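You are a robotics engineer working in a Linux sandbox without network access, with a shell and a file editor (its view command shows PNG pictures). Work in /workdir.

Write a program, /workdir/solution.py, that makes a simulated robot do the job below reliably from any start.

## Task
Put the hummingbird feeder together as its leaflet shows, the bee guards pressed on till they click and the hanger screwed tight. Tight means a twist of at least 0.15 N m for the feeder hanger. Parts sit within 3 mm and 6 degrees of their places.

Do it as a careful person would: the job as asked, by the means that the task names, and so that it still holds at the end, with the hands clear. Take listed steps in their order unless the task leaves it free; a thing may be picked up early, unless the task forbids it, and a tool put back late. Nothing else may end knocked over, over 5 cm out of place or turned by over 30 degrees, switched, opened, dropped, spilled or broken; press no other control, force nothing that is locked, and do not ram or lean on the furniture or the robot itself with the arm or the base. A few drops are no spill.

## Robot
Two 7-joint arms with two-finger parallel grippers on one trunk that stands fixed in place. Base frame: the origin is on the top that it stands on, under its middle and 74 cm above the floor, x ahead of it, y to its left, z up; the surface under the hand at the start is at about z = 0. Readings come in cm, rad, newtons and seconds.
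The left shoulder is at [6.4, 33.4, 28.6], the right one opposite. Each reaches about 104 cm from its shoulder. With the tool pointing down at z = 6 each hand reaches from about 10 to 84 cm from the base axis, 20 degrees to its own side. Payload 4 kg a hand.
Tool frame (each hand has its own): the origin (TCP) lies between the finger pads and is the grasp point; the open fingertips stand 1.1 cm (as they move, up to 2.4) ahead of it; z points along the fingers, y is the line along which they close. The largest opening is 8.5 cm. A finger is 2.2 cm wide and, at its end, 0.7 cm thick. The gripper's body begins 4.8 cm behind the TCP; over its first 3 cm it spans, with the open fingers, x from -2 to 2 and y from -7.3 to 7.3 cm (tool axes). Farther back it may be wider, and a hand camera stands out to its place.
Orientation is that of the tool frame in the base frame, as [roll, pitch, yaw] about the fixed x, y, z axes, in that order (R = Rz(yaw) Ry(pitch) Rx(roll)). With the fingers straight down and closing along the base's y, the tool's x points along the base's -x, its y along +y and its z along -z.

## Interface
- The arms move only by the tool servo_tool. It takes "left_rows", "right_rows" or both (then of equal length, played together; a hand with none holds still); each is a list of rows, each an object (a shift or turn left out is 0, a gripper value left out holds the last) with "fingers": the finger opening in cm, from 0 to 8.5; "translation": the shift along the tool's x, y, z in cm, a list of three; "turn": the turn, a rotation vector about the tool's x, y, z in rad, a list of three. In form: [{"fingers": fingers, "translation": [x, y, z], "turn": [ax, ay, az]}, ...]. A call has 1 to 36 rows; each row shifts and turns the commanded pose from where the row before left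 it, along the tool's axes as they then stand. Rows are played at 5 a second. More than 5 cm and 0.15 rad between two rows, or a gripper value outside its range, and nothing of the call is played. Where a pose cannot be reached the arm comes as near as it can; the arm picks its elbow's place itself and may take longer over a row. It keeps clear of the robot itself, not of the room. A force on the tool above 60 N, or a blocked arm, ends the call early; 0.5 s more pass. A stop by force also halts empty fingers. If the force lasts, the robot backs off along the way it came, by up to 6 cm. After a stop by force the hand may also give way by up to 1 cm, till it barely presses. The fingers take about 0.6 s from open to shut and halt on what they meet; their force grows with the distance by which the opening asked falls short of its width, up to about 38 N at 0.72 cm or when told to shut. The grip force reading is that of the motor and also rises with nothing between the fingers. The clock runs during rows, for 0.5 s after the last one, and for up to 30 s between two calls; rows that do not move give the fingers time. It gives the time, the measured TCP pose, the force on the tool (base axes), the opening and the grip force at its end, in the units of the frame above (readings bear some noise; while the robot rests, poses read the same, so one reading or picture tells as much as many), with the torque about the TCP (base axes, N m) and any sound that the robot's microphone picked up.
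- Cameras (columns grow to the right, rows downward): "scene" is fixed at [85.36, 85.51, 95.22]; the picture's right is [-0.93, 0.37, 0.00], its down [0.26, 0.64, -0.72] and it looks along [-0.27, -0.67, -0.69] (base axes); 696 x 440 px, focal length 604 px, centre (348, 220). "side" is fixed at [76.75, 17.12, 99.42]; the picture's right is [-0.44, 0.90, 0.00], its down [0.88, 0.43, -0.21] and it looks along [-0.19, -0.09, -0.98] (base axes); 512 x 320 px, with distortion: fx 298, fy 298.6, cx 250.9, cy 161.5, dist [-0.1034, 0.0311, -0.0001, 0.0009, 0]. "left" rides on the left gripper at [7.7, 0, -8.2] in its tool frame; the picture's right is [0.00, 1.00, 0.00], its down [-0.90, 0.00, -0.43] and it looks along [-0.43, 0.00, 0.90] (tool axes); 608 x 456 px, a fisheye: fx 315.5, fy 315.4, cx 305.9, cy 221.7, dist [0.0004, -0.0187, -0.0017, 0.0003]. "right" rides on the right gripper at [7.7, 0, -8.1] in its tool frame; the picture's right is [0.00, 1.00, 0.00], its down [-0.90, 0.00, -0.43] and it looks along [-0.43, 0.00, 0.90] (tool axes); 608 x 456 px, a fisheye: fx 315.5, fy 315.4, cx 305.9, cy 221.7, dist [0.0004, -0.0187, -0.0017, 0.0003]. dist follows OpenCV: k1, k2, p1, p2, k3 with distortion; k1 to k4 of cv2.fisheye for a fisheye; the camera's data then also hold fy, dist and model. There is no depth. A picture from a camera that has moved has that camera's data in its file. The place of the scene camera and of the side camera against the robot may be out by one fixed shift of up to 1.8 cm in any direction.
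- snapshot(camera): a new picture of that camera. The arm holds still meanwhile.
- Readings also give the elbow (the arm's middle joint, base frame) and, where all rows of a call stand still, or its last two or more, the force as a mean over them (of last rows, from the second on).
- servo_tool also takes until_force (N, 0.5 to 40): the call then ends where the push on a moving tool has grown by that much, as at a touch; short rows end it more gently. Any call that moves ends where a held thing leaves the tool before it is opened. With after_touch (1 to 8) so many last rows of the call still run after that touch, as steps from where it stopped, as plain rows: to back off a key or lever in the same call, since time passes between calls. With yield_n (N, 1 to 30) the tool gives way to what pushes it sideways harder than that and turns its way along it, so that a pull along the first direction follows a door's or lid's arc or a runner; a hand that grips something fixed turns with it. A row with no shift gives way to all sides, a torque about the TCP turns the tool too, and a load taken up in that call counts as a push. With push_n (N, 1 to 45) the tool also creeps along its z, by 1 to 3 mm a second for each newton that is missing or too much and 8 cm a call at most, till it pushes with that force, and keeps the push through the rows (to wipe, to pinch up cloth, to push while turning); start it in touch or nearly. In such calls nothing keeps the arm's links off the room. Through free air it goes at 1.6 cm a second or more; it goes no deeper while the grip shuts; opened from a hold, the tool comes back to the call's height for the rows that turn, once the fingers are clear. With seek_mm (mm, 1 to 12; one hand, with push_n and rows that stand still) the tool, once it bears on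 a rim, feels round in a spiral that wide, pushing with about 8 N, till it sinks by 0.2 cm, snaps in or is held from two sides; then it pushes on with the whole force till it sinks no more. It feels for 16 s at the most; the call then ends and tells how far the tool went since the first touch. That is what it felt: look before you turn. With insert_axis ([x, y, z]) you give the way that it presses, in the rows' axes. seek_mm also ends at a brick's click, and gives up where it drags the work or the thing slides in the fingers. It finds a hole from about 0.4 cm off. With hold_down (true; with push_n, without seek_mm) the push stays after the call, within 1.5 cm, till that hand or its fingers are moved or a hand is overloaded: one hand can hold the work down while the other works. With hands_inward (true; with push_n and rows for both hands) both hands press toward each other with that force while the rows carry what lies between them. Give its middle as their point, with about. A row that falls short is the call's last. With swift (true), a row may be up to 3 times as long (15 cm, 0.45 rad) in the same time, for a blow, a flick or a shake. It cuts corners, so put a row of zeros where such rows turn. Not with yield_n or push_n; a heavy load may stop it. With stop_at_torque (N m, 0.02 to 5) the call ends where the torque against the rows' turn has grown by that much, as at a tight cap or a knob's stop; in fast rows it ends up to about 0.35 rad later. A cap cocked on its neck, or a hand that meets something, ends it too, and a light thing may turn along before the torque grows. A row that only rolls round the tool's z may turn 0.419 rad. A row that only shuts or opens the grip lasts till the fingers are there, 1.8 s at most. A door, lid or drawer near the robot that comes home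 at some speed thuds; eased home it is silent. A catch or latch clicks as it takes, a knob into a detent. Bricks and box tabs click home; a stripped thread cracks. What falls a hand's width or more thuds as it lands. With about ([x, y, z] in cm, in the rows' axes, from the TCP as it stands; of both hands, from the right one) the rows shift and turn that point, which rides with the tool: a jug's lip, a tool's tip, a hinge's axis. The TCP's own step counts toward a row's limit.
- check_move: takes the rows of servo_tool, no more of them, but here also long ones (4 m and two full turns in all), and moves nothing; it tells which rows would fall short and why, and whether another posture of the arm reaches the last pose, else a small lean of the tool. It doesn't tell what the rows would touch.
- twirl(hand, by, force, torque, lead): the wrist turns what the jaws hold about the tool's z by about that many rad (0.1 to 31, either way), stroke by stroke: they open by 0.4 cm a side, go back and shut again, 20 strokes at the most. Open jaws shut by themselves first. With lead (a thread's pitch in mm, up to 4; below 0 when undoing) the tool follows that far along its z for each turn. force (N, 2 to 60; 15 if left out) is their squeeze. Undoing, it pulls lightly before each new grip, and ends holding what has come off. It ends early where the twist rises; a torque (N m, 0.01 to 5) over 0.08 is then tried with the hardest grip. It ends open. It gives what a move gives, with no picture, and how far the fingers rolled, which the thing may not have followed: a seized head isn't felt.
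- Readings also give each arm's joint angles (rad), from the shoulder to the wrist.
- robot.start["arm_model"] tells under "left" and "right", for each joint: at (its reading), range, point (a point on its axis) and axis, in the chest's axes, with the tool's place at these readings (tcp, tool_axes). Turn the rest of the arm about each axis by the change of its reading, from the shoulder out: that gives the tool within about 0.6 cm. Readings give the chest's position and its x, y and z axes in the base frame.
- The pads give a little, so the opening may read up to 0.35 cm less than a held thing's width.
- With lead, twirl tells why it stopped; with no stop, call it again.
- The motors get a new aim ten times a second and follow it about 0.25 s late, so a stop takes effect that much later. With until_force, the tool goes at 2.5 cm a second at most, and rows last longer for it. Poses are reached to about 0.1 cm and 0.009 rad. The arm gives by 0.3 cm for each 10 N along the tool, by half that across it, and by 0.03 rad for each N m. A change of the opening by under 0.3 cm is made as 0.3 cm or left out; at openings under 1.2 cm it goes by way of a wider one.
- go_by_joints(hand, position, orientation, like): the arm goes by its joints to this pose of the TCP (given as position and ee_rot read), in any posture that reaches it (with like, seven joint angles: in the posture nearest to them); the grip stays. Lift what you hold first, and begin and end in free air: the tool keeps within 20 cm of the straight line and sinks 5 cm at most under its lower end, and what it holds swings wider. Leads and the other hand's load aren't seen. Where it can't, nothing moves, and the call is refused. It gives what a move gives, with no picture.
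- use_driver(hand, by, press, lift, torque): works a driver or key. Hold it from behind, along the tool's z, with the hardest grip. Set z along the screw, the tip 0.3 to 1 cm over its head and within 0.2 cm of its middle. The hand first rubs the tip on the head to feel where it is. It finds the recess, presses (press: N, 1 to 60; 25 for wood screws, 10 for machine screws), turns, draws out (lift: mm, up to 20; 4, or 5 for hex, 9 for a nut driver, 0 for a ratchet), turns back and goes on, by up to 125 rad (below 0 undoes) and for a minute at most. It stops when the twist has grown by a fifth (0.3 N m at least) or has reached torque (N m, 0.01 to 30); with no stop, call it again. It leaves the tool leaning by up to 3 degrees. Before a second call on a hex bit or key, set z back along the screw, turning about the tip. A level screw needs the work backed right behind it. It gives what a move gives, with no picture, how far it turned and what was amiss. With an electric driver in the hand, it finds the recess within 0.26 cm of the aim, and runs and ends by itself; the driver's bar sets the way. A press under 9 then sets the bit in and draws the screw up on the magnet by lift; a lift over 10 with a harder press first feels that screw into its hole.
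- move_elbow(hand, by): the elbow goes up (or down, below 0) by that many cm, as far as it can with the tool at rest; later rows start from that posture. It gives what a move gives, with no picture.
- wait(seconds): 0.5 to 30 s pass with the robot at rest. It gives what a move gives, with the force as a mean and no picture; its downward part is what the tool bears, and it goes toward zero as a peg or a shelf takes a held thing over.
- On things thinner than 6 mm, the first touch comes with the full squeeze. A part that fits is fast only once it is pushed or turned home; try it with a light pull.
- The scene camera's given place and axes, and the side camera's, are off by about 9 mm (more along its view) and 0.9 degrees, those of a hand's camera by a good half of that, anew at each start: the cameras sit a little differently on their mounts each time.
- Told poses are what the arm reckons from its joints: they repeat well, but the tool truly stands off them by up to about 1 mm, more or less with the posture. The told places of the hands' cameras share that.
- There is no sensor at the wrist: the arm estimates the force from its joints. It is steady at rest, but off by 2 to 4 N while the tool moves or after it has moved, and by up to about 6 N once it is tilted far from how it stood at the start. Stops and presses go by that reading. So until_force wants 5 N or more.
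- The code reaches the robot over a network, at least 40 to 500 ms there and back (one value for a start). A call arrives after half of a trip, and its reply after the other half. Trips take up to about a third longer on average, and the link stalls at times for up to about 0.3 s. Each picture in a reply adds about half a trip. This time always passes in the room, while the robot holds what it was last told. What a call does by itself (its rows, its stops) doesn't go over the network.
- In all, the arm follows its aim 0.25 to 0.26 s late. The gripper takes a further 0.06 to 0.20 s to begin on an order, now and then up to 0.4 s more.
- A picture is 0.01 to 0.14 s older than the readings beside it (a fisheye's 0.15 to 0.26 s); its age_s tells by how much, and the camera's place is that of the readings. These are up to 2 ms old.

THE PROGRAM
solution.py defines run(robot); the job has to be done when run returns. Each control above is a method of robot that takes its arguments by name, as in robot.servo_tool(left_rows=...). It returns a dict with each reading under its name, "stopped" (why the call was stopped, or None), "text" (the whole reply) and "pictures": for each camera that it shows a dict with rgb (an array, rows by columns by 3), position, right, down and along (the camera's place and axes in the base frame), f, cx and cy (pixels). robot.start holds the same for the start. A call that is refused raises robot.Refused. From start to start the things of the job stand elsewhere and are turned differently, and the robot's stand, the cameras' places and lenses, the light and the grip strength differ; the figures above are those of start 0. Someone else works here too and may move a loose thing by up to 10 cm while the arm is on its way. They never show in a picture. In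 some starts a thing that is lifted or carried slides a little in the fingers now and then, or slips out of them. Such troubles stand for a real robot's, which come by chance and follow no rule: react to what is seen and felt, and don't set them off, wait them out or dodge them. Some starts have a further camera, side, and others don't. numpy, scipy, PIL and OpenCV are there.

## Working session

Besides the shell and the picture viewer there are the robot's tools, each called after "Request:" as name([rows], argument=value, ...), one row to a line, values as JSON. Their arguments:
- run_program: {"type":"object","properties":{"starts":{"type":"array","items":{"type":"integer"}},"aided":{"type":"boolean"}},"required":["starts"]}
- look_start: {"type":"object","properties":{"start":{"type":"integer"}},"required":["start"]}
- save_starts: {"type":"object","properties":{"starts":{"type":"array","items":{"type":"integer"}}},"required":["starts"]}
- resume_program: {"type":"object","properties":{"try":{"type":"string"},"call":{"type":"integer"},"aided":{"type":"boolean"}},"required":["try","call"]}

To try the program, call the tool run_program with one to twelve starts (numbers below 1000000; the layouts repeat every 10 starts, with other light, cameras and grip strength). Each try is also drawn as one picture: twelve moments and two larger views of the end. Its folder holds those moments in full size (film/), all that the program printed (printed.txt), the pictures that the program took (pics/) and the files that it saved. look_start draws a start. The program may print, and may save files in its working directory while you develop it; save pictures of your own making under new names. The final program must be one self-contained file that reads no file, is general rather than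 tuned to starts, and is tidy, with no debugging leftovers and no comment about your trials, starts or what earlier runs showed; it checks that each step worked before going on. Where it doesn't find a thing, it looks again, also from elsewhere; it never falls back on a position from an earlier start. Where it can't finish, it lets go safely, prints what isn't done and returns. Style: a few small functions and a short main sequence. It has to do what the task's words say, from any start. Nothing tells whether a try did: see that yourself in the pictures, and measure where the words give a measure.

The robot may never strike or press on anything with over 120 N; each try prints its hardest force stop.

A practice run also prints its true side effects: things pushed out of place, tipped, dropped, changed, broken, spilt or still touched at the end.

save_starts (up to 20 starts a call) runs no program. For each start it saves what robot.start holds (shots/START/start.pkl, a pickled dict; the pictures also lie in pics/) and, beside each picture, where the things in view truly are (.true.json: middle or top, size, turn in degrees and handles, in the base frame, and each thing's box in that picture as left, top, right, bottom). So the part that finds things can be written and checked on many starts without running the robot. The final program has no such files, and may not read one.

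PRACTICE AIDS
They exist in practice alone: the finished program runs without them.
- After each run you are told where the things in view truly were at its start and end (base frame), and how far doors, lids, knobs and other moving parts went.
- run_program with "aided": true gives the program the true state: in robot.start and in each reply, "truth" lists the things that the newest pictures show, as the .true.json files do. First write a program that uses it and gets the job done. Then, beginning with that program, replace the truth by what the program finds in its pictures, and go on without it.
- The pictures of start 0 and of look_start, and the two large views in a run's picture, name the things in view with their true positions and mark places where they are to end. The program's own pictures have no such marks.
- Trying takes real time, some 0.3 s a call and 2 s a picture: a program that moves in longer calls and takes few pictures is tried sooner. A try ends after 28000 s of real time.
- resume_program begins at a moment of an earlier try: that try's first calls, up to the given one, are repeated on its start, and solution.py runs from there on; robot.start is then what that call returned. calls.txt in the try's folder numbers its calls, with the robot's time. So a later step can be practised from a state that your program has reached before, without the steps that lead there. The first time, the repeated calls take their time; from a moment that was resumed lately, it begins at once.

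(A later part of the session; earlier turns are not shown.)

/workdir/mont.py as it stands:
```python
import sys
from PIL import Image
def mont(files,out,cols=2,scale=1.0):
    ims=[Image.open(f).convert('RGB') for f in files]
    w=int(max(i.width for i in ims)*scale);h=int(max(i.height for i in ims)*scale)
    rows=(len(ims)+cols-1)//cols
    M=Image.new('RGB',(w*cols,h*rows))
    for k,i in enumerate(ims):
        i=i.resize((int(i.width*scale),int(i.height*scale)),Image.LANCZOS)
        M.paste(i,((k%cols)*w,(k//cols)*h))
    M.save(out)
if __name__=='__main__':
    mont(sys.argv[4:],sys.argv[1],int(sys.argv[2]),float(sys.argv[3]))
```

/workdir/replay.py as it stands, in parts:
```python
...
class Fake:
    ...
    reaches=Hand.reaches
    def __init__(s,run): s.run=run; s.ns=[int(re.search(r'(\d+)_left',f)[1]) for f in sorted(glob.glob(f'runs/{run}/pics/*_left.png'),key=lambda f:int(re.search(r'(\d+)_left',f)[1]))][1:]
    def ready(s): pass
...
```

Request:
run_program(starts=[73,77,78,79,80,81,82,83,84,85,86,87], aided=false)

```text
start 73: the program ran to its end; ended at 900 s after 732 calls; force stops 0; side effects: none; picture: runs/041_start73/film.png
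truly, at the start (base frame, cm): nectar basin middle [46.9, -4.2, 3.4], turned 98.0 degrees; feeder cover middle [50.9, -29.6, 1.5], turned 99.0 degrees; feeder flower middle [59.1, 5.9, 0.5], turned 99.0 degrees; feeder flower middle [64.8, 12.3, 0.5], turned 110.0 degrees; feeder flower middle [48.2, 9.6, 0.5], turned 134.0 degrees; feeder flower middle [54.9, 13.0, 0.5], turned 121.0 degrees; ant moat middle [48.7, 25.1, 0.9], turned 123.0 degrees; bee guard middle [53.3, 7.3, 0.8], turned 70.0 degrees; bee guard middle [40.5, 14.9, 0.8], turned 109.0 degrees; bee guard middle [35.4, 14.1, 0.8], turned 123.0 degrees; bee guard middle [35.5, 6.7, 0.8], turned 73.0 degrees; feeder hanger middle [34.7, 27.6, 5.3], turned 90.0 degrees; feeder leaflet middle [21.3, -2.1, 13.3], turned 91.0 degrees
truly, at the end (base frame, cm): nectar basin middle [46.8, -4.2, 3.4], turned 69.0 degrees; feeder cover middle [46.8, -4.2, 4.3], turned 70.0 degrees; feeder flower middle [44.6, 0.5, 4.5], turned 72.0 degrees; feeder flower middle [42.1, -6.4, 4.5], turned 68.0 degrees; feeder flower middle [51.6, -2.0, 4.5], turned 71.0 degrees; feeder flower middle [49.0, -8.9, 4.5], turned 70.0 degrees; ant moat middle [46.8, -4.3, 6.0], turned 93.0 degrees; bee guard middle [49.1, -8.9, 5.5], turned 41.0 degrees; bee guard middle [51.5, -2.0, 5.5], turned 80.0 degrees; bee guard middle [42.1, -6.4, 5.5], turned 92.0 degrees; bee guard middle [44.6, 0.5, 5.5], turned 43.0 degrees; feeder hanger middle [46.8, -4.2, 10.9], turned 45.0 degrees; pulp cup middle [32.0, -56.2, 3.5], turned 90.0 degrees; juice cup middle [34.5, -66.8, 3.5], turned 90.0 degrees; juicer auger middle [15.5, -55.8, 3.5], turned 90.0 degrees; feeder leaflet middle [21.3, -2.1, 13.3], turned 91.0 degrees
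put_all: the flower has shifted in the fingers
The feeder is put together.

start 77: the program ran to its end; ended at 949 s after 681 calls; force stops 0; side effects: none; picture: runs/041_start77/film.png
truly, at the start (base frame, cm): nectar basin middle [45.5, -5.7, 3.4], turned 68.0 degrees; feeder cover middle [53.4, -28.8, 1.5], turned 87.0 degrees; feeder flower middle [65.9, 5.1, 0.5], turned 104.0 degrees; feeder flower middle [59.1, 17.9, 0.5], turned 122.0 degrees; feeder flower middle [57.4, 9.7, 0.5], turned 155.0 degrees; feeder flower middle [46.9, 14.5, 0.5], turned 127.0 degrees; ant moat middle [50.0, 31.0, 0.9], turned 80.0 degrees; bee guard middle [41.0, 9.5, 0.8], turned 94.0 degrees; bee guard middle [48.1, 6.6, 0.8], turned 88.0 degrees; bee guard middle [36.5, 9.9, 0.8], turned 88.0 degrees; bee guard middle [40.5, 17.3, 0.8], turned 93.0 degrees; feeder hanger middle [39.5, 21.9, 5.3], turned 78.0 degrees; feeder leaflet middle [20.1, 0.2, 13.3], turned 91.0 degrees
truly, at the end (base frame, cm): nectar basin middle [44.5, -5.6, 3.4], turned 38.0 degrees; feeder cover middle [44.6, -5.6, 4.3], turned 56.0 degrees; feeder flower middle [45.6, -10.6, 4.5], turned 55.0 degrees; feeder flower middle [39.5, -6.6, 4.5], turned 56.0 degrees; feeder flower middle [43.6, -0.5, 4.5], turned 131.0 degrees; feeder flower middle [49.6, -4.5, 4.5], turned 130.0 degrees; ant moat middle [44.6, -5.5, 6.0], turned 49.0 degrees; bee guard middle [45.6, -10.7, 5.5], turned 64.0 degrees; bee guard middle [49.7, -4.5, 5.5], turned 57.0 degrees; bee guard middle [39.5, -6.6, 5.5], turned 58.0 degrees; bee guard middle [43.6, -0.5, 5.5], turned 63.0 degrees; feeder hanger middle [44.5, -5.6, 10.9], turned 37.0 degrees; pulp cup middle [32.0, -56.2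, 3.5], turned 90.0 degrees; juice cup middle [34.5, -66.8, 3.5], turned 90.0 degrees; juicer auger middle [15.5, -55.8, 3.5], turned 90.0 degrees
The feeder is put together.

start 78: the program ran to its end; ended at 833 s after 666 calls; force stops 0; side effects: none; picture: runs/041_start78/film.png
truly, at the start (base frame, cm): nectar basin middle [47.8, -5.4, 3.4], turned 122.0 degrees; feeder cover middle [44.8, -29.9, 1.5], turned 106.0 degrees; feeder flower middle [55.8, 10.5, 0.5], turned 89.0 degrees; feeder flower middle [54.4, 17.9, 0.5], turned 115.0 degrees; feeder flower middle [47.8, 10.9, 0.5], turned 123.0 degrees; feeder flower middle [46.9, 19.5, 0.5], turned 132.0 degrees; ant moat middle [63.3, 16.2, 0.9], turned 66.0 degrees; bee guard middle [42.3, 13.1, 0.8], turned 115.0 degrees; bee guard middle [33.3, 14.3, 0.8], turned 64.0 degrees; bee guard middle [34.0, -1.1, 0.8], turned 97.0 degrees; bee guard middle [31.3, 20.0, 0.8], turned 66.0 degrees; feeder hanger middle [41.4, 26.8, 5.3], turned 123.0 degrees; feeder leaflet middle [19.6, -6.2, 13.3], turned 93.0 degrees
truly, at the end (base frame, cm): nectar basin middle [47.6, -5.4, 3.4], turned 70.0 degrees; feeder cover middle [47.6, -5.4, 4.3], turned 55.0 degrees; feeder flower middle [52.7, -4.5, 4.5], turned 55.0 degrees; feeder flower middle [46.6, -0.3, 4.5], turned 55.0 degrees; feeder flower middle [42.5, -6.4, 4.5], turned 57.0 degrees; feeder flower middle [48.5, -10.5, 4.5], turned 56.0 degrees; ant moat middle [47.6, -5.4, 6.0], turned 13.0 degrees; bee guard middle [52.7, -4.5, 5.5], turned 63.0 degrees; bee guard middle [48.5, -10.5, 5.5], turned 12.0 degrees; bee guard middle [46.7, -0.3, 5.5], turned 45.0 degrees; bee guard middle [42.5, -6.4, 5.5], turned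 14.0 degrees; feeder hanger middle [47.6, -5.4, 10.9], turned 60.0 degrees; pulp cup middle [32.0, -56.2, 3.5], turned 90.0 degrees; juice cup middle [34.5, -66.8, 3.5], turned 90.0 degrees; juicer auger middle [15.5, -55.8, 3.5], turned 90.0 degrees; feeder leaflet middle [19.6, -6.2, 13.3], turned 93.0 degrees
The feeder is put together.

start 79: the program ran to its end; ended at 911 s after 703 calls; force stops 0; side effects: none; picture: runs/041_start79/film.png
truly, at the start (base frame, cm): nectar basin middle [49.8, -5.3, 3.4], turned 98.0 degrees; feeder cover middle [53.3, -27.8, 1.5], turned 104.0 degrees; feeder flower middle [56.3, 11.2, 0.5], turned 81.0 degrees; feeder flower middle [64.8, 6.0, 0.5], turned 99.0 degrees; feeder flower middle [49.3, 9.7, 0.5], turned 129.0 degrees; feeder flower middle [47.6, 17.5, 0.5], turned 150.0 degrees; ant moat middle [50.9, 29.4, 0.9], turned 114.0 degrees; bee guard middle [43.0, 7.3, 0.8], turned 112.0 degrees; bee guard middle [42.9, 19.5, 0.8], turned 89.0 degrees; bee guard middle [36.5, 8.5, 0.8], turned 121.0 degrees; bee guard middle [37.6, 20.2, 0.8], turned 85.0 degrees; feeder hanger middle [29.0, 24.6, 5.3], turned 74.0 degrees; feeder leaflet middle [20.5, -3.6, 13.3], turned 82.0 degrees
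truly, at the end (base frame, cm): nectar basin middle [49.7, -5.1, 3.4], turned 81.0 degrees; feeder cover middle [49.8, -5.2, 4.3], turned 87.0 degrees; feeder flower middle [53.2, -9.1, 4.5], turned 87.0 degrees; feeder flower middle [45.9, -8.6, 4.5], turned 85.0 degrees; feeder flower middle [46.3, -1.3, 4.5], turned 88.0 degrees; feeder flower middle [53.7, -1.8, 4.5], turned 160.0 degrees; ant moat middle [49.7, -5.2, 6.0], turned 97.0 degrees; bee guard middle [45.9, -8.7, 5.5], turned 95.0 degrees; bee guard middle [53.6, -1.7, 5.5], turned 72.0 degrees; bee guard middle [46.3, -1.3, 5.5], turned 100.0 degrees; bee guard middle [53.2, -9.1, 5.5], turned 70.0 degrees; feeder hanger middle [49.7, -5.1, 10.9], turned 42.0 degrees; pulp cup middle [32.0, -56.2, 3.5], turned 90.0 degrees; juice cup middle [34.5, -66.8, 3.5], turned 90.0 degrees; juicer auger middle [15.5, -55.8, 3.5], turned 90.0 degrees; feeder leaflet middle [20.5, -3.6, 13.3], turned 82.0 degrees
put_all: the flower has shifted in the fingers
The feeder is put together.

start 80: the program ran to its end; ended at 837 s after 649 calls; force stops 0; side effects: none; picture: runs/041_start80/film.png
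truly, at the start (base frame, cm): nectar basin middle [48.4, -3.8, 3.4], turned 78.0 degrees; feeder cover middle [52.0, -30.0, 1.5], turned 67.0 degrees; feeder flower middle [61.4, 9.2, 0.5], turned 98.0 degrees; feeder flower middle [54.7, 10.4, 0.5], turned 92.0 degrees; feeder flower middle [47.1, 9.4, 0.5], turned 144.0 degrees; feeder flower middle [48.3, 19.5, 0.5], turned 160.0 degrees; ant moat middle [57.2, 28.9, 0.9], turned 92.0 degrees; bee guard middle [37.3, 3.4, 0.8], turned 86.0 degrees; bee guard middle [39.9, 22.0, 0.8], turned 94.0 degrees; bee guard middle [35.8, 13.3, 0.8], turned 87.0 degrees; bee guard middle [39.1, 14.6, 0.8], turned 77.0 degrees; feeder hanger middle [40.1, 28.3, 5.3], turned 86.0 degrees; feeder leaflet middle [21.2, 2.6, 13.3], turned 96.0 degrees
truly, at the end (base frame, cm): nectar basin middle [48.6, -3.7, 3.4], turned 52.0 degrees; feeder cover middle [48.7, -3.7, 4.3], turned 40.0 degrees; feeder flower middle [53.8, -4.1, 4.5], turned 38.0 degrees; feeder flower middle [49.1, 1.5, 4.5], turned 40.0 degrees; feeder flower middle [43.5, -3.2, 4.5], turned 116.0 degrees; feeder flower middle [48.3, -8.8, 4.5], turned 113.0 degrees; ant moat middle [48.7, -3.7, 6.0], turned 65.0 degrees; bee guard middle [43.5, -3.2, 5.5], turned 60.0 degrees; bee guard middle [49.1, 1.5, 5.5], turned 68.0 degrees; bee guard middle [48.3, -8.8, 5.5], turned 60.0 degrees; bee guard middle [53.9, -4.1, 5.5], turned 49.0 degrees; feeder hanger middle [48.6, -3.7, 10.9], turned 43.0 degrees; pulp cup middle [32.0, -56.2, 3.5], turned 90.0 degrees; juice cup middle [34.5, -66.8, 3.5], turned 90.0 degrees; juicer auger middle [15.5, -55.8, 3.5], turned 90.0 degrees; feeder leaflet middle [21.2, 2.6, 13.3], turned 96.0 degrees
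The feeder is put together.

start 81: the program ran to its end; ended at 888 s after 714 calls; force stops 0; side effects: none; picture: runs/041_start81/film.png
truly, at the start (base frame, cm): nectar basin middle [41.9, -7.2, 3.4], turned 82.0 degrees; feeder cover middle [45.3, -33.4, 1.5], turned 91.0 degrees; feeder flower middle [56.2, -1.2, 0.5], turned 89.0 degrees; feeder flower middle [59.0, 8.7, 0.5], turned 125.0 degrees; feeder flower middle [51.5, 8.4, 0.5], turned 107.0 degrees; feeder flower middle [45.4, 6.5, 0.5], turned 171.0 degrees; ant moat middle [46.2, 30.1, 0.9], turned 97.0 degrees; bee guard middle [34.3, 5.5, 0.8], turned 127.0 degrees; bee guard middle [48.4, 21.7, 0.8], turned 91.0 degrees; bee guard middle [39.2, 3.6, 0.8], turned 81.0 degrees; bee guard middle [35.9, 15.6, 0.8], turned 86.0 degrees; feeder hanger middle [36.9, 22.0, 5.3], turned 124.0 degrees; feeder leaflet middle [18.5, -3.2, 13.3], turned 94.0 degrees
truly, at the end (base frame, cm): nectar basin middle [43.1, -11.2, 3.4], turned 46.0 degrees; feeder cover middle [43.1, -11.3, 4.3], turned 56.0 degrees; feeder flower middle [38.0, -12.3, 4.5], turned 57.0 degrees; feeder flower middle [44.1, -16.4, 4.5], turned 55.0 degrees; feeder flower middle [48.2, -10.3, 4.5], turned 55.0 degrees; feeder flower middle [42.1, -6.2, 4.5], turned 128.0 degrees; ant moat middle [43.1, -11.2, 6.0], turned 61.0 degrees; bee guard middle [42.1, -6.2, 5.5], turned 92.0 degrees; bee guard middle [48.2, -10.2, 5.5], turned 56.0 degrees; bee guard middle [44.1, -16.4, 5.5], turned 43.0 degrees; bee guard middle [38.0, -12.3, 5.5], turned 50.0 degrees; feeder hanger middle [43.1, -11.2, 10.9], turned 75.0 degrees; pulp cup middle [32.0, -56.2, 3.5], turned 90.0 degrees; juice cup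 middle [34.5, -66.8, 3.5], turned 90.0 degrees; juicer auger middle [15.5, -55.8, 3.5], turned 90.0 degrees
put_all: there is no room for the bee guard
The feeder is put together.

start 82: the program ran to its end; ended at 1209 s after 820 calls; force stops 0; side effects: none; picture: runs/041_start82/film.png
truly, at the start (base frame, cm): nectar basin middle [45.4, -2.8, 3.4], turned 98.0 degrees; feeder cover middle [43.0, -29.5, 1.5], turned 79.0 degrees; feeder flower middle [61.0, 1.0, 0.5], turned 63.0 degrees; feeder flower middle [58.5, 12.7, 0.5], turned 137.0 degrees; feeder flower middle [50.7, 10.9, 0.5], turned 113.0 degrees; feeder flower middle [47.3, 17.8, 0.5], turned 154.0 degrees; ant moat middle [59.1, 26.4, 0.9], turned 81.0 degrees; bee guard middle [44.9, 8.5, 0.8], turned 119.0 degrees; bee guard middle [41.0, 16.0, 0.8], turned 112.0 degrees; bee guard middle [37.7, 12.2, 0.8], turned 95.0 degrees; bee guard middle [35.2, 20.0, 0.8], turned 109.0 degrees; feeder hanger middle [42.8, 30.3, 5.3], turned 112.0 degrees; pulp cup middle [32.0, -56.2, 3.5], turned 90.0 degrees; feeder leaflet middle [22.3, 6.4, 13.3], turned 90.0 degrees; juice cup middle [34.5, -66.8, 3.5], turned 90.0 degrees
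truly, at the end (base frame, cm): nectar basin middle [45.0, -2.4, 3.4], turned 81.0 degrees; feeder cover middle [44.9, -2.4, 4.3], turned 62.0 degrees; feeder flower middle [39.9, -3.9, 4.5], turned 63.0 degrees; feeder flower middle [46.4, -7.4, 4.5], turned 135.0 degrees; feeder flower middle [49.9, -1.0, 4.5], turned 60.0 degrees; feeder flower middle [43.4, 2.6, 4.5], turned 135.0 degrees; ant moat middle [45.0, -2.4, 6.0], turned 63.0 degrees; bee guard middle [49.9, -0.9, 5.5], turned 101.0 degrees; bee guard middle [43.4, 2.6, 5.5], turned 94.0 degrees; bee guard middle [39.9, -3.9, 5.5], turned 79.0 degrees; bee guard middle [46.4, -7.4, 5.5], turned 92.0 degrees; feeder hanger middle [45.0, -2.4, 10.9], turned 85.0 degrees; pulp cup middle [32.0, -56.2, 3.5], turned 90.0 degrees; feeder leaflet middle [22.3, 6.4, 13.3], turned 90.0 degrees; juice cup middle [34.5, -66.8, 3.5], turned 90.0 degrees; juicer auger middle [15.5, -55.8, 3.5], turned 90.0 degrees
put_all: the flower has shifted in the fingers
put_all: the left hand was stopped: stopped in row 1 (left hand): the held thing left the tool; the commanded pose is now the measured one
put_all: the left hand was stopped: stopped in row 5 (left hand): the held thing left the tool; the commanded pose is now the measured one
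The feeder is put together.

start 83: the program ran to its end; ended at 1007 s after 718 calls; force stops 0; side effects: none; picture: runs/041_start83/film.png
truly, at the start (base frame, cm): nectar basin middle [46.9, -4.2, 3.4], turned 98.0 degrees; feeder cover middle [50.9, -29.5, 1.5], turned 99.0 degrees; feeder flower middle [59.1, 5.9, 0.5], turned 99.0 degrees; feeder flower middle [64.8, 12.3, 0.5], turned 110.0 degrees; feeder flower middle [48.2, 9.6, 0.5], turned 134.0 degrees; feeder flower middle [54.9, 13.0, 0.5], turned 121.0 degrees; ant moat middle [48.7, 25.1, 0.9], turned 123.0 degrees; bee guard middle [53.3, 7.3, 0.8], turned 70.0 degrees; bee guard middle [40.5, 14.9, 0.8], turned 109.0 degrees; bee guard middle [35.4, 14.2, 0.8], turned 123.0 degrees; bee guard middle [35.5, 6.7, 0.8], turned 73.0 degrees; feeder hanger middle [34.6, 27.6, 5.3], turned 90.0 degrees; feeder leaflet middle [21.3, -2.1, 13.3], turned 91.0 degrees
truly, at the end (base frame, cm): nectar basin middle [46.7, -4.4, 3.4], turned 78.0 degrees; feeder cover middle [46.6, -4.5, 4.3], turned 80.0 degrees; feeder flower middle [42.4, -7.5, 4.5], turned 78.0 degrees; feeder flower middle [43.6, -0.2, 4.5], turned 77.0 degrees; feeder flower middle [50.9, -1.5, 4.5], turned 79.0 degrees; feeder flower middle [49.6, -8.7, 4.5], turned 78.0 degrees; ant moat middle [46.6, -4.4, 6.0], turned 103.0 degrees; bee guard middle [43.7, -0.2, 5.5], turned 51.0 degrees; bee guard middle [50.9, -1.5, 5.5], turned 89.0 degrees; bee guard middle [49.6, -8.8, 5.5], turned 103.0 degrees; bee guard middle [42.4, -7.4, 5.5], turned 52.0 degrees; feeder hanger middle [46.7, -4.4, 10.9], turned 61.0 degrees; pulp cup middle [32.0, -56.2, 3.5], turned 90.0 degrees; juice cup middle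 [34.5, -66.8, 3.5], turned 90.0 degrees; juicer auger middle [15.5, -55.8, 3.5], turned 90.0 degrees; feeder leaflet middle [21.3, -2.1, 13.3], turned 91.0 degrees
put_all: the flower is not where it was
The feeder is put together.

start 84: the program ran to its end; ended at 890 s after 709 calls; force stops 0; side effects: none; picture: runs/041_start84/film.png
truly, at the start (base frame, cm): nectar basin middle [45.6, -4.7, 3.4], turned 98.0 degrees; feeder cover middle [47.5, -29.9, 1.5], turned 62.0 degrees; feeder flower middle [59.5, 7.7, 0.5], turned 115.0 degrees; feeder flower middle [59.1, 14.5, 0.5], turned 116.0 degrees; feeder flower middle [50.2, 8.6, 0.5], turned 130.0 degrees; feeder flower middle [48.6, 15.9, 0.5], turned 126.0 degrees; ant moat middle [55.4, 27.4, 0.9], turned 122.0 degrees; bee guard middle [42.8, 6.5, 0.8], turned 78.0 degrees; bee guard middle [39.7, 12.6, 0.8], turned 109.0 degrees; bee guard middle [31.7, 9.8, 0.8], turned 117.0 degrees; bee guard middle [36.0, 9.9, 0.8], turned 75.0 degrees; feeder hanger middle [32.6, 21.3, 5.3], turned 90.0 degrees; feeder leaflet middle [17.3, 4.8, 13.3], turned 86.0 degrees
truly, at the end (base frame, cm): nectar basin middle [45.5, -5.0, 3.4], turned 73.0 degrees; feeder cover middle [45.5, -5.0, 4.3], turned 39.0 degrees; feeder flower middle [40.3, -4.4, 4.5], turned 109.0 degrees; feeder flower middle [46.1, 0.2, 4.5], turned 110.0 degrees; feeder flower middle [44.9, -10.2, 4.5], turned 111.0 degrees; feeder flower middle [50.7, -5.6, 4.5], turned 113.0 degrees; ant moat middle [45.5, -5.0, 6.0], turned 98.0 degrees; bee guard middle [50.6, -5.6, 5.5], turned 54.0 degrees; bee guard middle [46.1, 0.2, 5.5], turned 85.0 degrees; bee guard middle [40.3, -4.4, 5.5], turned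 92.0 degrees; bee guard middle [44.9, -10.2, 5.5], turned 50.0 degrees; feeder hanger middle [45.5, -5.0, 10.9], turned 48.0 degrees; pulp cup middle [32.0, -56.2, 3.5], turned 90.0 degrees; juice cup middle [34.5, -66.8, 3.5], turned 90.0 degrees; juicer auger middle [15.5, -55.8, 3.5], turned 90.0 degrees
put_all: the flower has shifted in the fingers
The feeder is put together.

start 85: the program ran to its end; ended at 948 s after 693 calls; force stops 0; side effects: none; picture: runs/041_start85/film.png
truly, at the start (base frame, cm): nectar basin middle [47.9, -4.2, 3.4], turned 61.0 degrees; feeder cover middle [45.6, -31.2, 1.5], turned 119.0 degrees; feeder flower middle [56.2, 10.0, 0.5], turned 83.0 degrees; feeder flower middle [58.6, 21.6, 0.5], turned 112.0 degrees; feeder flower middle [46.1, 10.8, 0.5], turned 128.0 degrees; feeder flower middle [46.0, 17.9, 0.5], turned 127.0 degrees; ant moat middle [48.5, 26.0, 0.9], turned 113.0 degrees; bee guard middle [40.1, 9.8, 0.8], turned 105.0 degrees; bee guard middle [37.8, 21.5, 0.8], turned 109.0 degrees; bee guard middle [33.5, 5.6, 0.8], turned 68.0 degrees; bee guard middle [32.4, 11.5, 0.8], turned 106.0 degrees; feeder hanger middle [40.8, 30.6, 5.3], turned 74.0 degrees; feeder leaflet middle [17.7, -0.8, 13.3], turned 96.0 degrees
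truly, at the end (base frame, cm): nectar basin middle [47.8, -3.8, 3.4], turned 52.0 degrees; feeder cover middle [47.7, -3.8, 4.3], turned 110.0 degrees; feeder flower middle [50.0, 0.9, 4.5], turned 108.0 degrees; feeder flower middle [45.6, -8.5, 4.5], turned 105.0 degrees; feeder flower middle [52.4, -6.1, 4.5], turned 107.0 degrees; feeder flower middle [43.1, -1.6, 4.5], turned 108.0 degrees; ant moat middle [47.8, -3.9, 6.0], turned 103.0 degrees; bee guard middle [45.5, -8.5, 5.5], turned 95.0 degrees; bee guard middle [50.0, 0.9, 5.5], turned 99.0 degrees; bee guard middle [43.0, -1.6, 5.5], turned 59.0 degrees; bee guard middle [52.5, -6.0, 5.5], turned 98.0 degrees; feeder hanger middle [47.8, -3.8, 10.9], turned 53.0 degrees; pulp cup middle [32.0, -56.2, 3.5], turned 90.0 degrees; juice cup middle [34.5, -66.8, 3.5], turned 90.0 degrees; juicer auger middle [15.5, -55.8, 3.5], turned 90.0 degrees
put_all: the flower is not where it was
The feeder is put together.

start 86: the program ran to its end; ended at 937 s after 642 calls; force stops 0; side effects: none; picture: runs/041_start86/film.png
truly, at the start (base frame, cm): nectar basin middle [45.7, -3.2, 3.4], turned 90.0 degrees; feeder cover middle [50.3, -31.0, 1.5], turned 124.0 degrees; feeder flower middle [64.8, 1.4, 0.5], turned 115.0 degrees; feeder flower middle [63.5, 18.3, 0.5], turned 111.0 degrees; feeder flower middle [56.0, 11.6, 0.5], turned 131.0 degrees; feeder flower middle [54.4, 20.5, 0.5], turned 141.0 degrees; ant moat middle [47.9, 28.4, 0.9], turned 81.0 degrees; bee guard middle [34.3, 3.7, 0.8], turned 66.0 degrees; bee guard middle [43.2, 19.2, 0.8], turned 118.0 degrees; bee guard middle [35.9, 10.5, 0.8], turned 82.0 degrees; bee guard middle [47.2, 11.4, 0.8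], turned 58.0 degrees; feeder hanger middle [40.8, 25.7, 5.3], turned 77.0 degrees; feeder leaflet middle [16.2, 3.8, 13.3], turned 88.0 degrees
truly, at the end (base frame, cm): nectar basin middle [45.8, -3.5, 3.4], turned 67.0 degrees; feeder cover middle [45.8, -3.5, 4.3], turned 101.0 degrees; feeder flower middle [50.1, -6.4, 4.5], turned 103.0 degrees; feeder flower middle [42.9, -7.8, 4.5], turned 102.0 degrees; feeder flower middle [48.8, 0.8, 4.5], turned 101.0 degrees; feeder flower middle [41.5, -0.6, 4.5], turned 101.0 degrees; ant moat middle [45.8, -3.5, 6.0], turned 58.0 degrees; bee guard middle [42.9, -7.9, 5.5], turned 43.0 degrees; bee guard middle [41.5, -0.6, 5.5], turned 93.0 degrees; bee guard middle [50.2, -6.4, 5.5], turned 59.0 degrees; bee guard middle [48.7, 0.8, 5.5], turned 36.0 degrees; feeder hanger middle [45.8, -3.5, 10.9], turned 39.0 degrees; pulp cup middle [32.0, -56.2, 3.5], turned 90.0 degrees; juice cup middle [34.5, -66.8, 3.5], turned 90.0 degrees; juicer auger middle [15.5, -55.8, 3.5], turned 90.0 degrees
The feeder is put together.

start 87: the program ran to its end; ended at 952 s after 660 calls; force stops 0; side effects: none; picture: runs/041_start87/film.png
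truly, at the start (base frame, cm): nectar basin middle [45.5, -5.8, 3.4], turned 68.0 degrees; feeder cover middle [53.4, -28.8, 1.5], turned 87.0 degrees; feeder flower middle [65.9, 5.0, 0.5], turned 104.0 degrees; feeder flower middle [59.1, 17.9, 0.5], turned 122.0 degrees; feeder flower middle [57.4, 9.6, 0.5], turned 155.0 degrees; feeder flower middle [46.9, 14.5, 0.5], turned 127.0 degrees; ant moat middle [50.0, 31.0, 0.9], turned 80.0 degrees; bee guard middle [41.0, 9.5, 0.8], turned 94.0 degrees; bee guard middle [48.1, 6.6, 0.8], turned 88.0 degrees; bee guard middle [36.6, 9.9, 0.8], turned 88.0 degrees; bee guard middle [40.6, 17.3, 0.8], turned 93.0 degrees; feeder hanger middle [39.5, 21.9, 5.3], turned 78.0 degrees; feeder leaflet middle [20.1, 0.2, 13.3], turned 91.0 degrees
truly, at the end (base frame, cm): nectar basin middle [45.7, -5.8, 3.4], turned 43.0 degrees; feeder cover middle [45.8, -5.8, 4.3], turned 62.0 degrees; feeder flower middle [47.3, -10.8, 4.5], turned 59.0 degrees; feeder flower middle [40.9, -7.3, 4.5], turned 133.0 degrees; feeder flower middle [50.8, -4.3, 4.5], turned 135.0 degrees; feeder flower middle [44.4, -0.8, 4.5], turned 135.0 degrees; ant moat middle [45.8, -5.8, 6.0], turned 54.0 degrees; bee guard middle [44.3, -0.8, 5.5], turned 69.0 degrees; bee guard middle [50.8, -4.3, 5.5], turned 62.0 degrees; bee guard middle [40.8, -7.3, 5.5], turned 62.0 degrees; bee guard middle [47.3, -10.8, 5.5], turned 68.0 degrees; feeder hanger middle [45.7, -5.8, 10.9], turned 38.0 degrees; pulp cup middle [32.0, -56.2, 3.5], turned 90.0 degrees; juice cup middle [34.5, -66.8, 3.5], turned 90.0 degrees; juicer auger middle [15.5, -55.8, 3.5], turned 90.0 degrees
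calibrate: the cover is not where it was
The feeder is put together.
```

View /workdir/runs/041_start82/film.png

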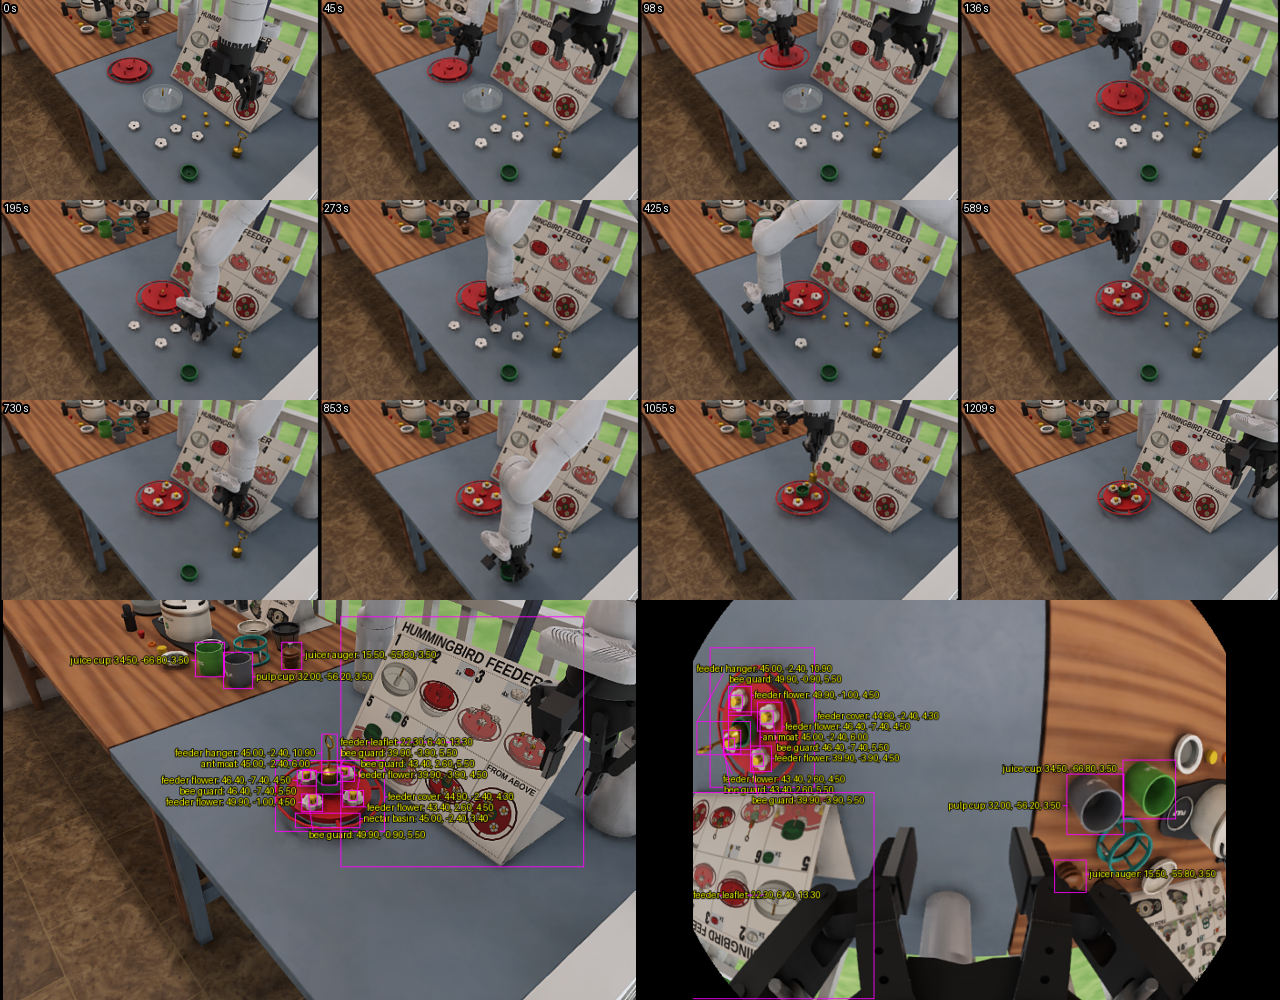

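```bash
cd /workdir; cmp solution.py runs/041_start87/solution.py && echo same; grep -n -i -E "truth|open\(|pickle|debug|trial|start [0-9]|TODO" solution.py; grep -n "#" solution.py | cut -c1-130; ls runs/041_start82/pics/*.png | xargs -n1 basename | sed 's/_left.png/l/;s/_right.png/r/' | tr '\n' ' '; ls runs/041_start82/film
```

```text
same
56:# ------------------------------------------------------------------ the parts
62:    shape: np.ndarray           # its convex body
63:    hole: np.ndarray = None     # the rim of its hole, where that shows from above
65:    width: float = 0.0          # between the fingers
66:    opening: float = 0.0        # of the fingers before and after holding it
67:    tips: float = 0.0           # height of the fingertips over its underside
68:    period: float = 0.2         # between the directions from which it can be taken
69:    seat: float = 0.0           # height of its underside on the feeder
70:    aside: tuple = (4.0, 0.0)   # where its place shows beside it, ahead and to the left
104:# --------------------------------------------------------------------- seeing
341:# ------------------------------------------------------------------ the hands
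343:CLEAR = 12.0        # height that passes over all that stands on the table
344:WRIST = 31.0        # from the wrist's middle to the TCP
362:    home: tuple                 # position, yaw and lean of the hand for setting it down
493:# ------------------------------------------------------------- finding things
499:        self.position = None    # of the cover's underside, once it is on
640:# --------------------------------------------------------- taking and placing
651:    # boxes from the fingers to the wrist: middle and half depth in x, half width in y, ends in z
759:# ------------------------------------------------- parts that have gone astray
846:# ------------------------------------------------------------------ the steps
000l 000r 000_scene.png 000_side.png 009r 013r 016r 020r 024r 028r 032r 036r 044r 048r 051r 055r 060r 065r 072r 080r 086r 093l 097l 100l 103l 107l 111l 114l 118l 122l 129l 133l 136l 139l 144l 149l 155l 167l 174l 177l 180l 186l 189l 193l 196l 201l 205l 211l 217l 223l 230l 233l 236l 242l 245l 248l 251l 256l 260l 266l 274l 280l 287l 290l 293l 298l 302l 305l 308l 312l 317l 323l 330l 337l 343l 346l 349l 355l 358l 361l 364l 368l 373l 379l 385l 391l 395l 401l 404l 407l 410l 415l 419l 425l 432l 439l 445l 448l 451l 454l 458l 463l 469l 475l 481l 488l 491l 494l 497l 501l 505l 511l 519l 525l 531l 534l 537l 540l 545l 549l 555l 562l 568l 571l 582l 592l 601l 613l 619l 622l 625l 628l 632l 637l 643l 650l 656l 659l 665l 668l 671l 675l 679l 683l 691l 697l 700l 703l 709l 712l 715l 718l 722l 726l 734l 741l 744l 747l 750l 755l 758l 761l 764l 768l 772l 779l 786l 791l 794l 809l 814l 856l 861l 866l 871l 876l 00_0s.png
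01_45s.png
02_98s.png
03_136s.png
04_195s.png
05_273s.png
06_425s.png
07_589s.png
08_730s.png
09_853s.png
10_1055s.png
11_1209s.png
```

```bash
cd /workdir; P=runs/041_start82/pics; python3 mont.py v/m82.png 4 0.55 $P/{675,679,683,691,697,709,712,718,722,726,734,755,764,768,772,779}_left.png
```

```text
(no output)
```

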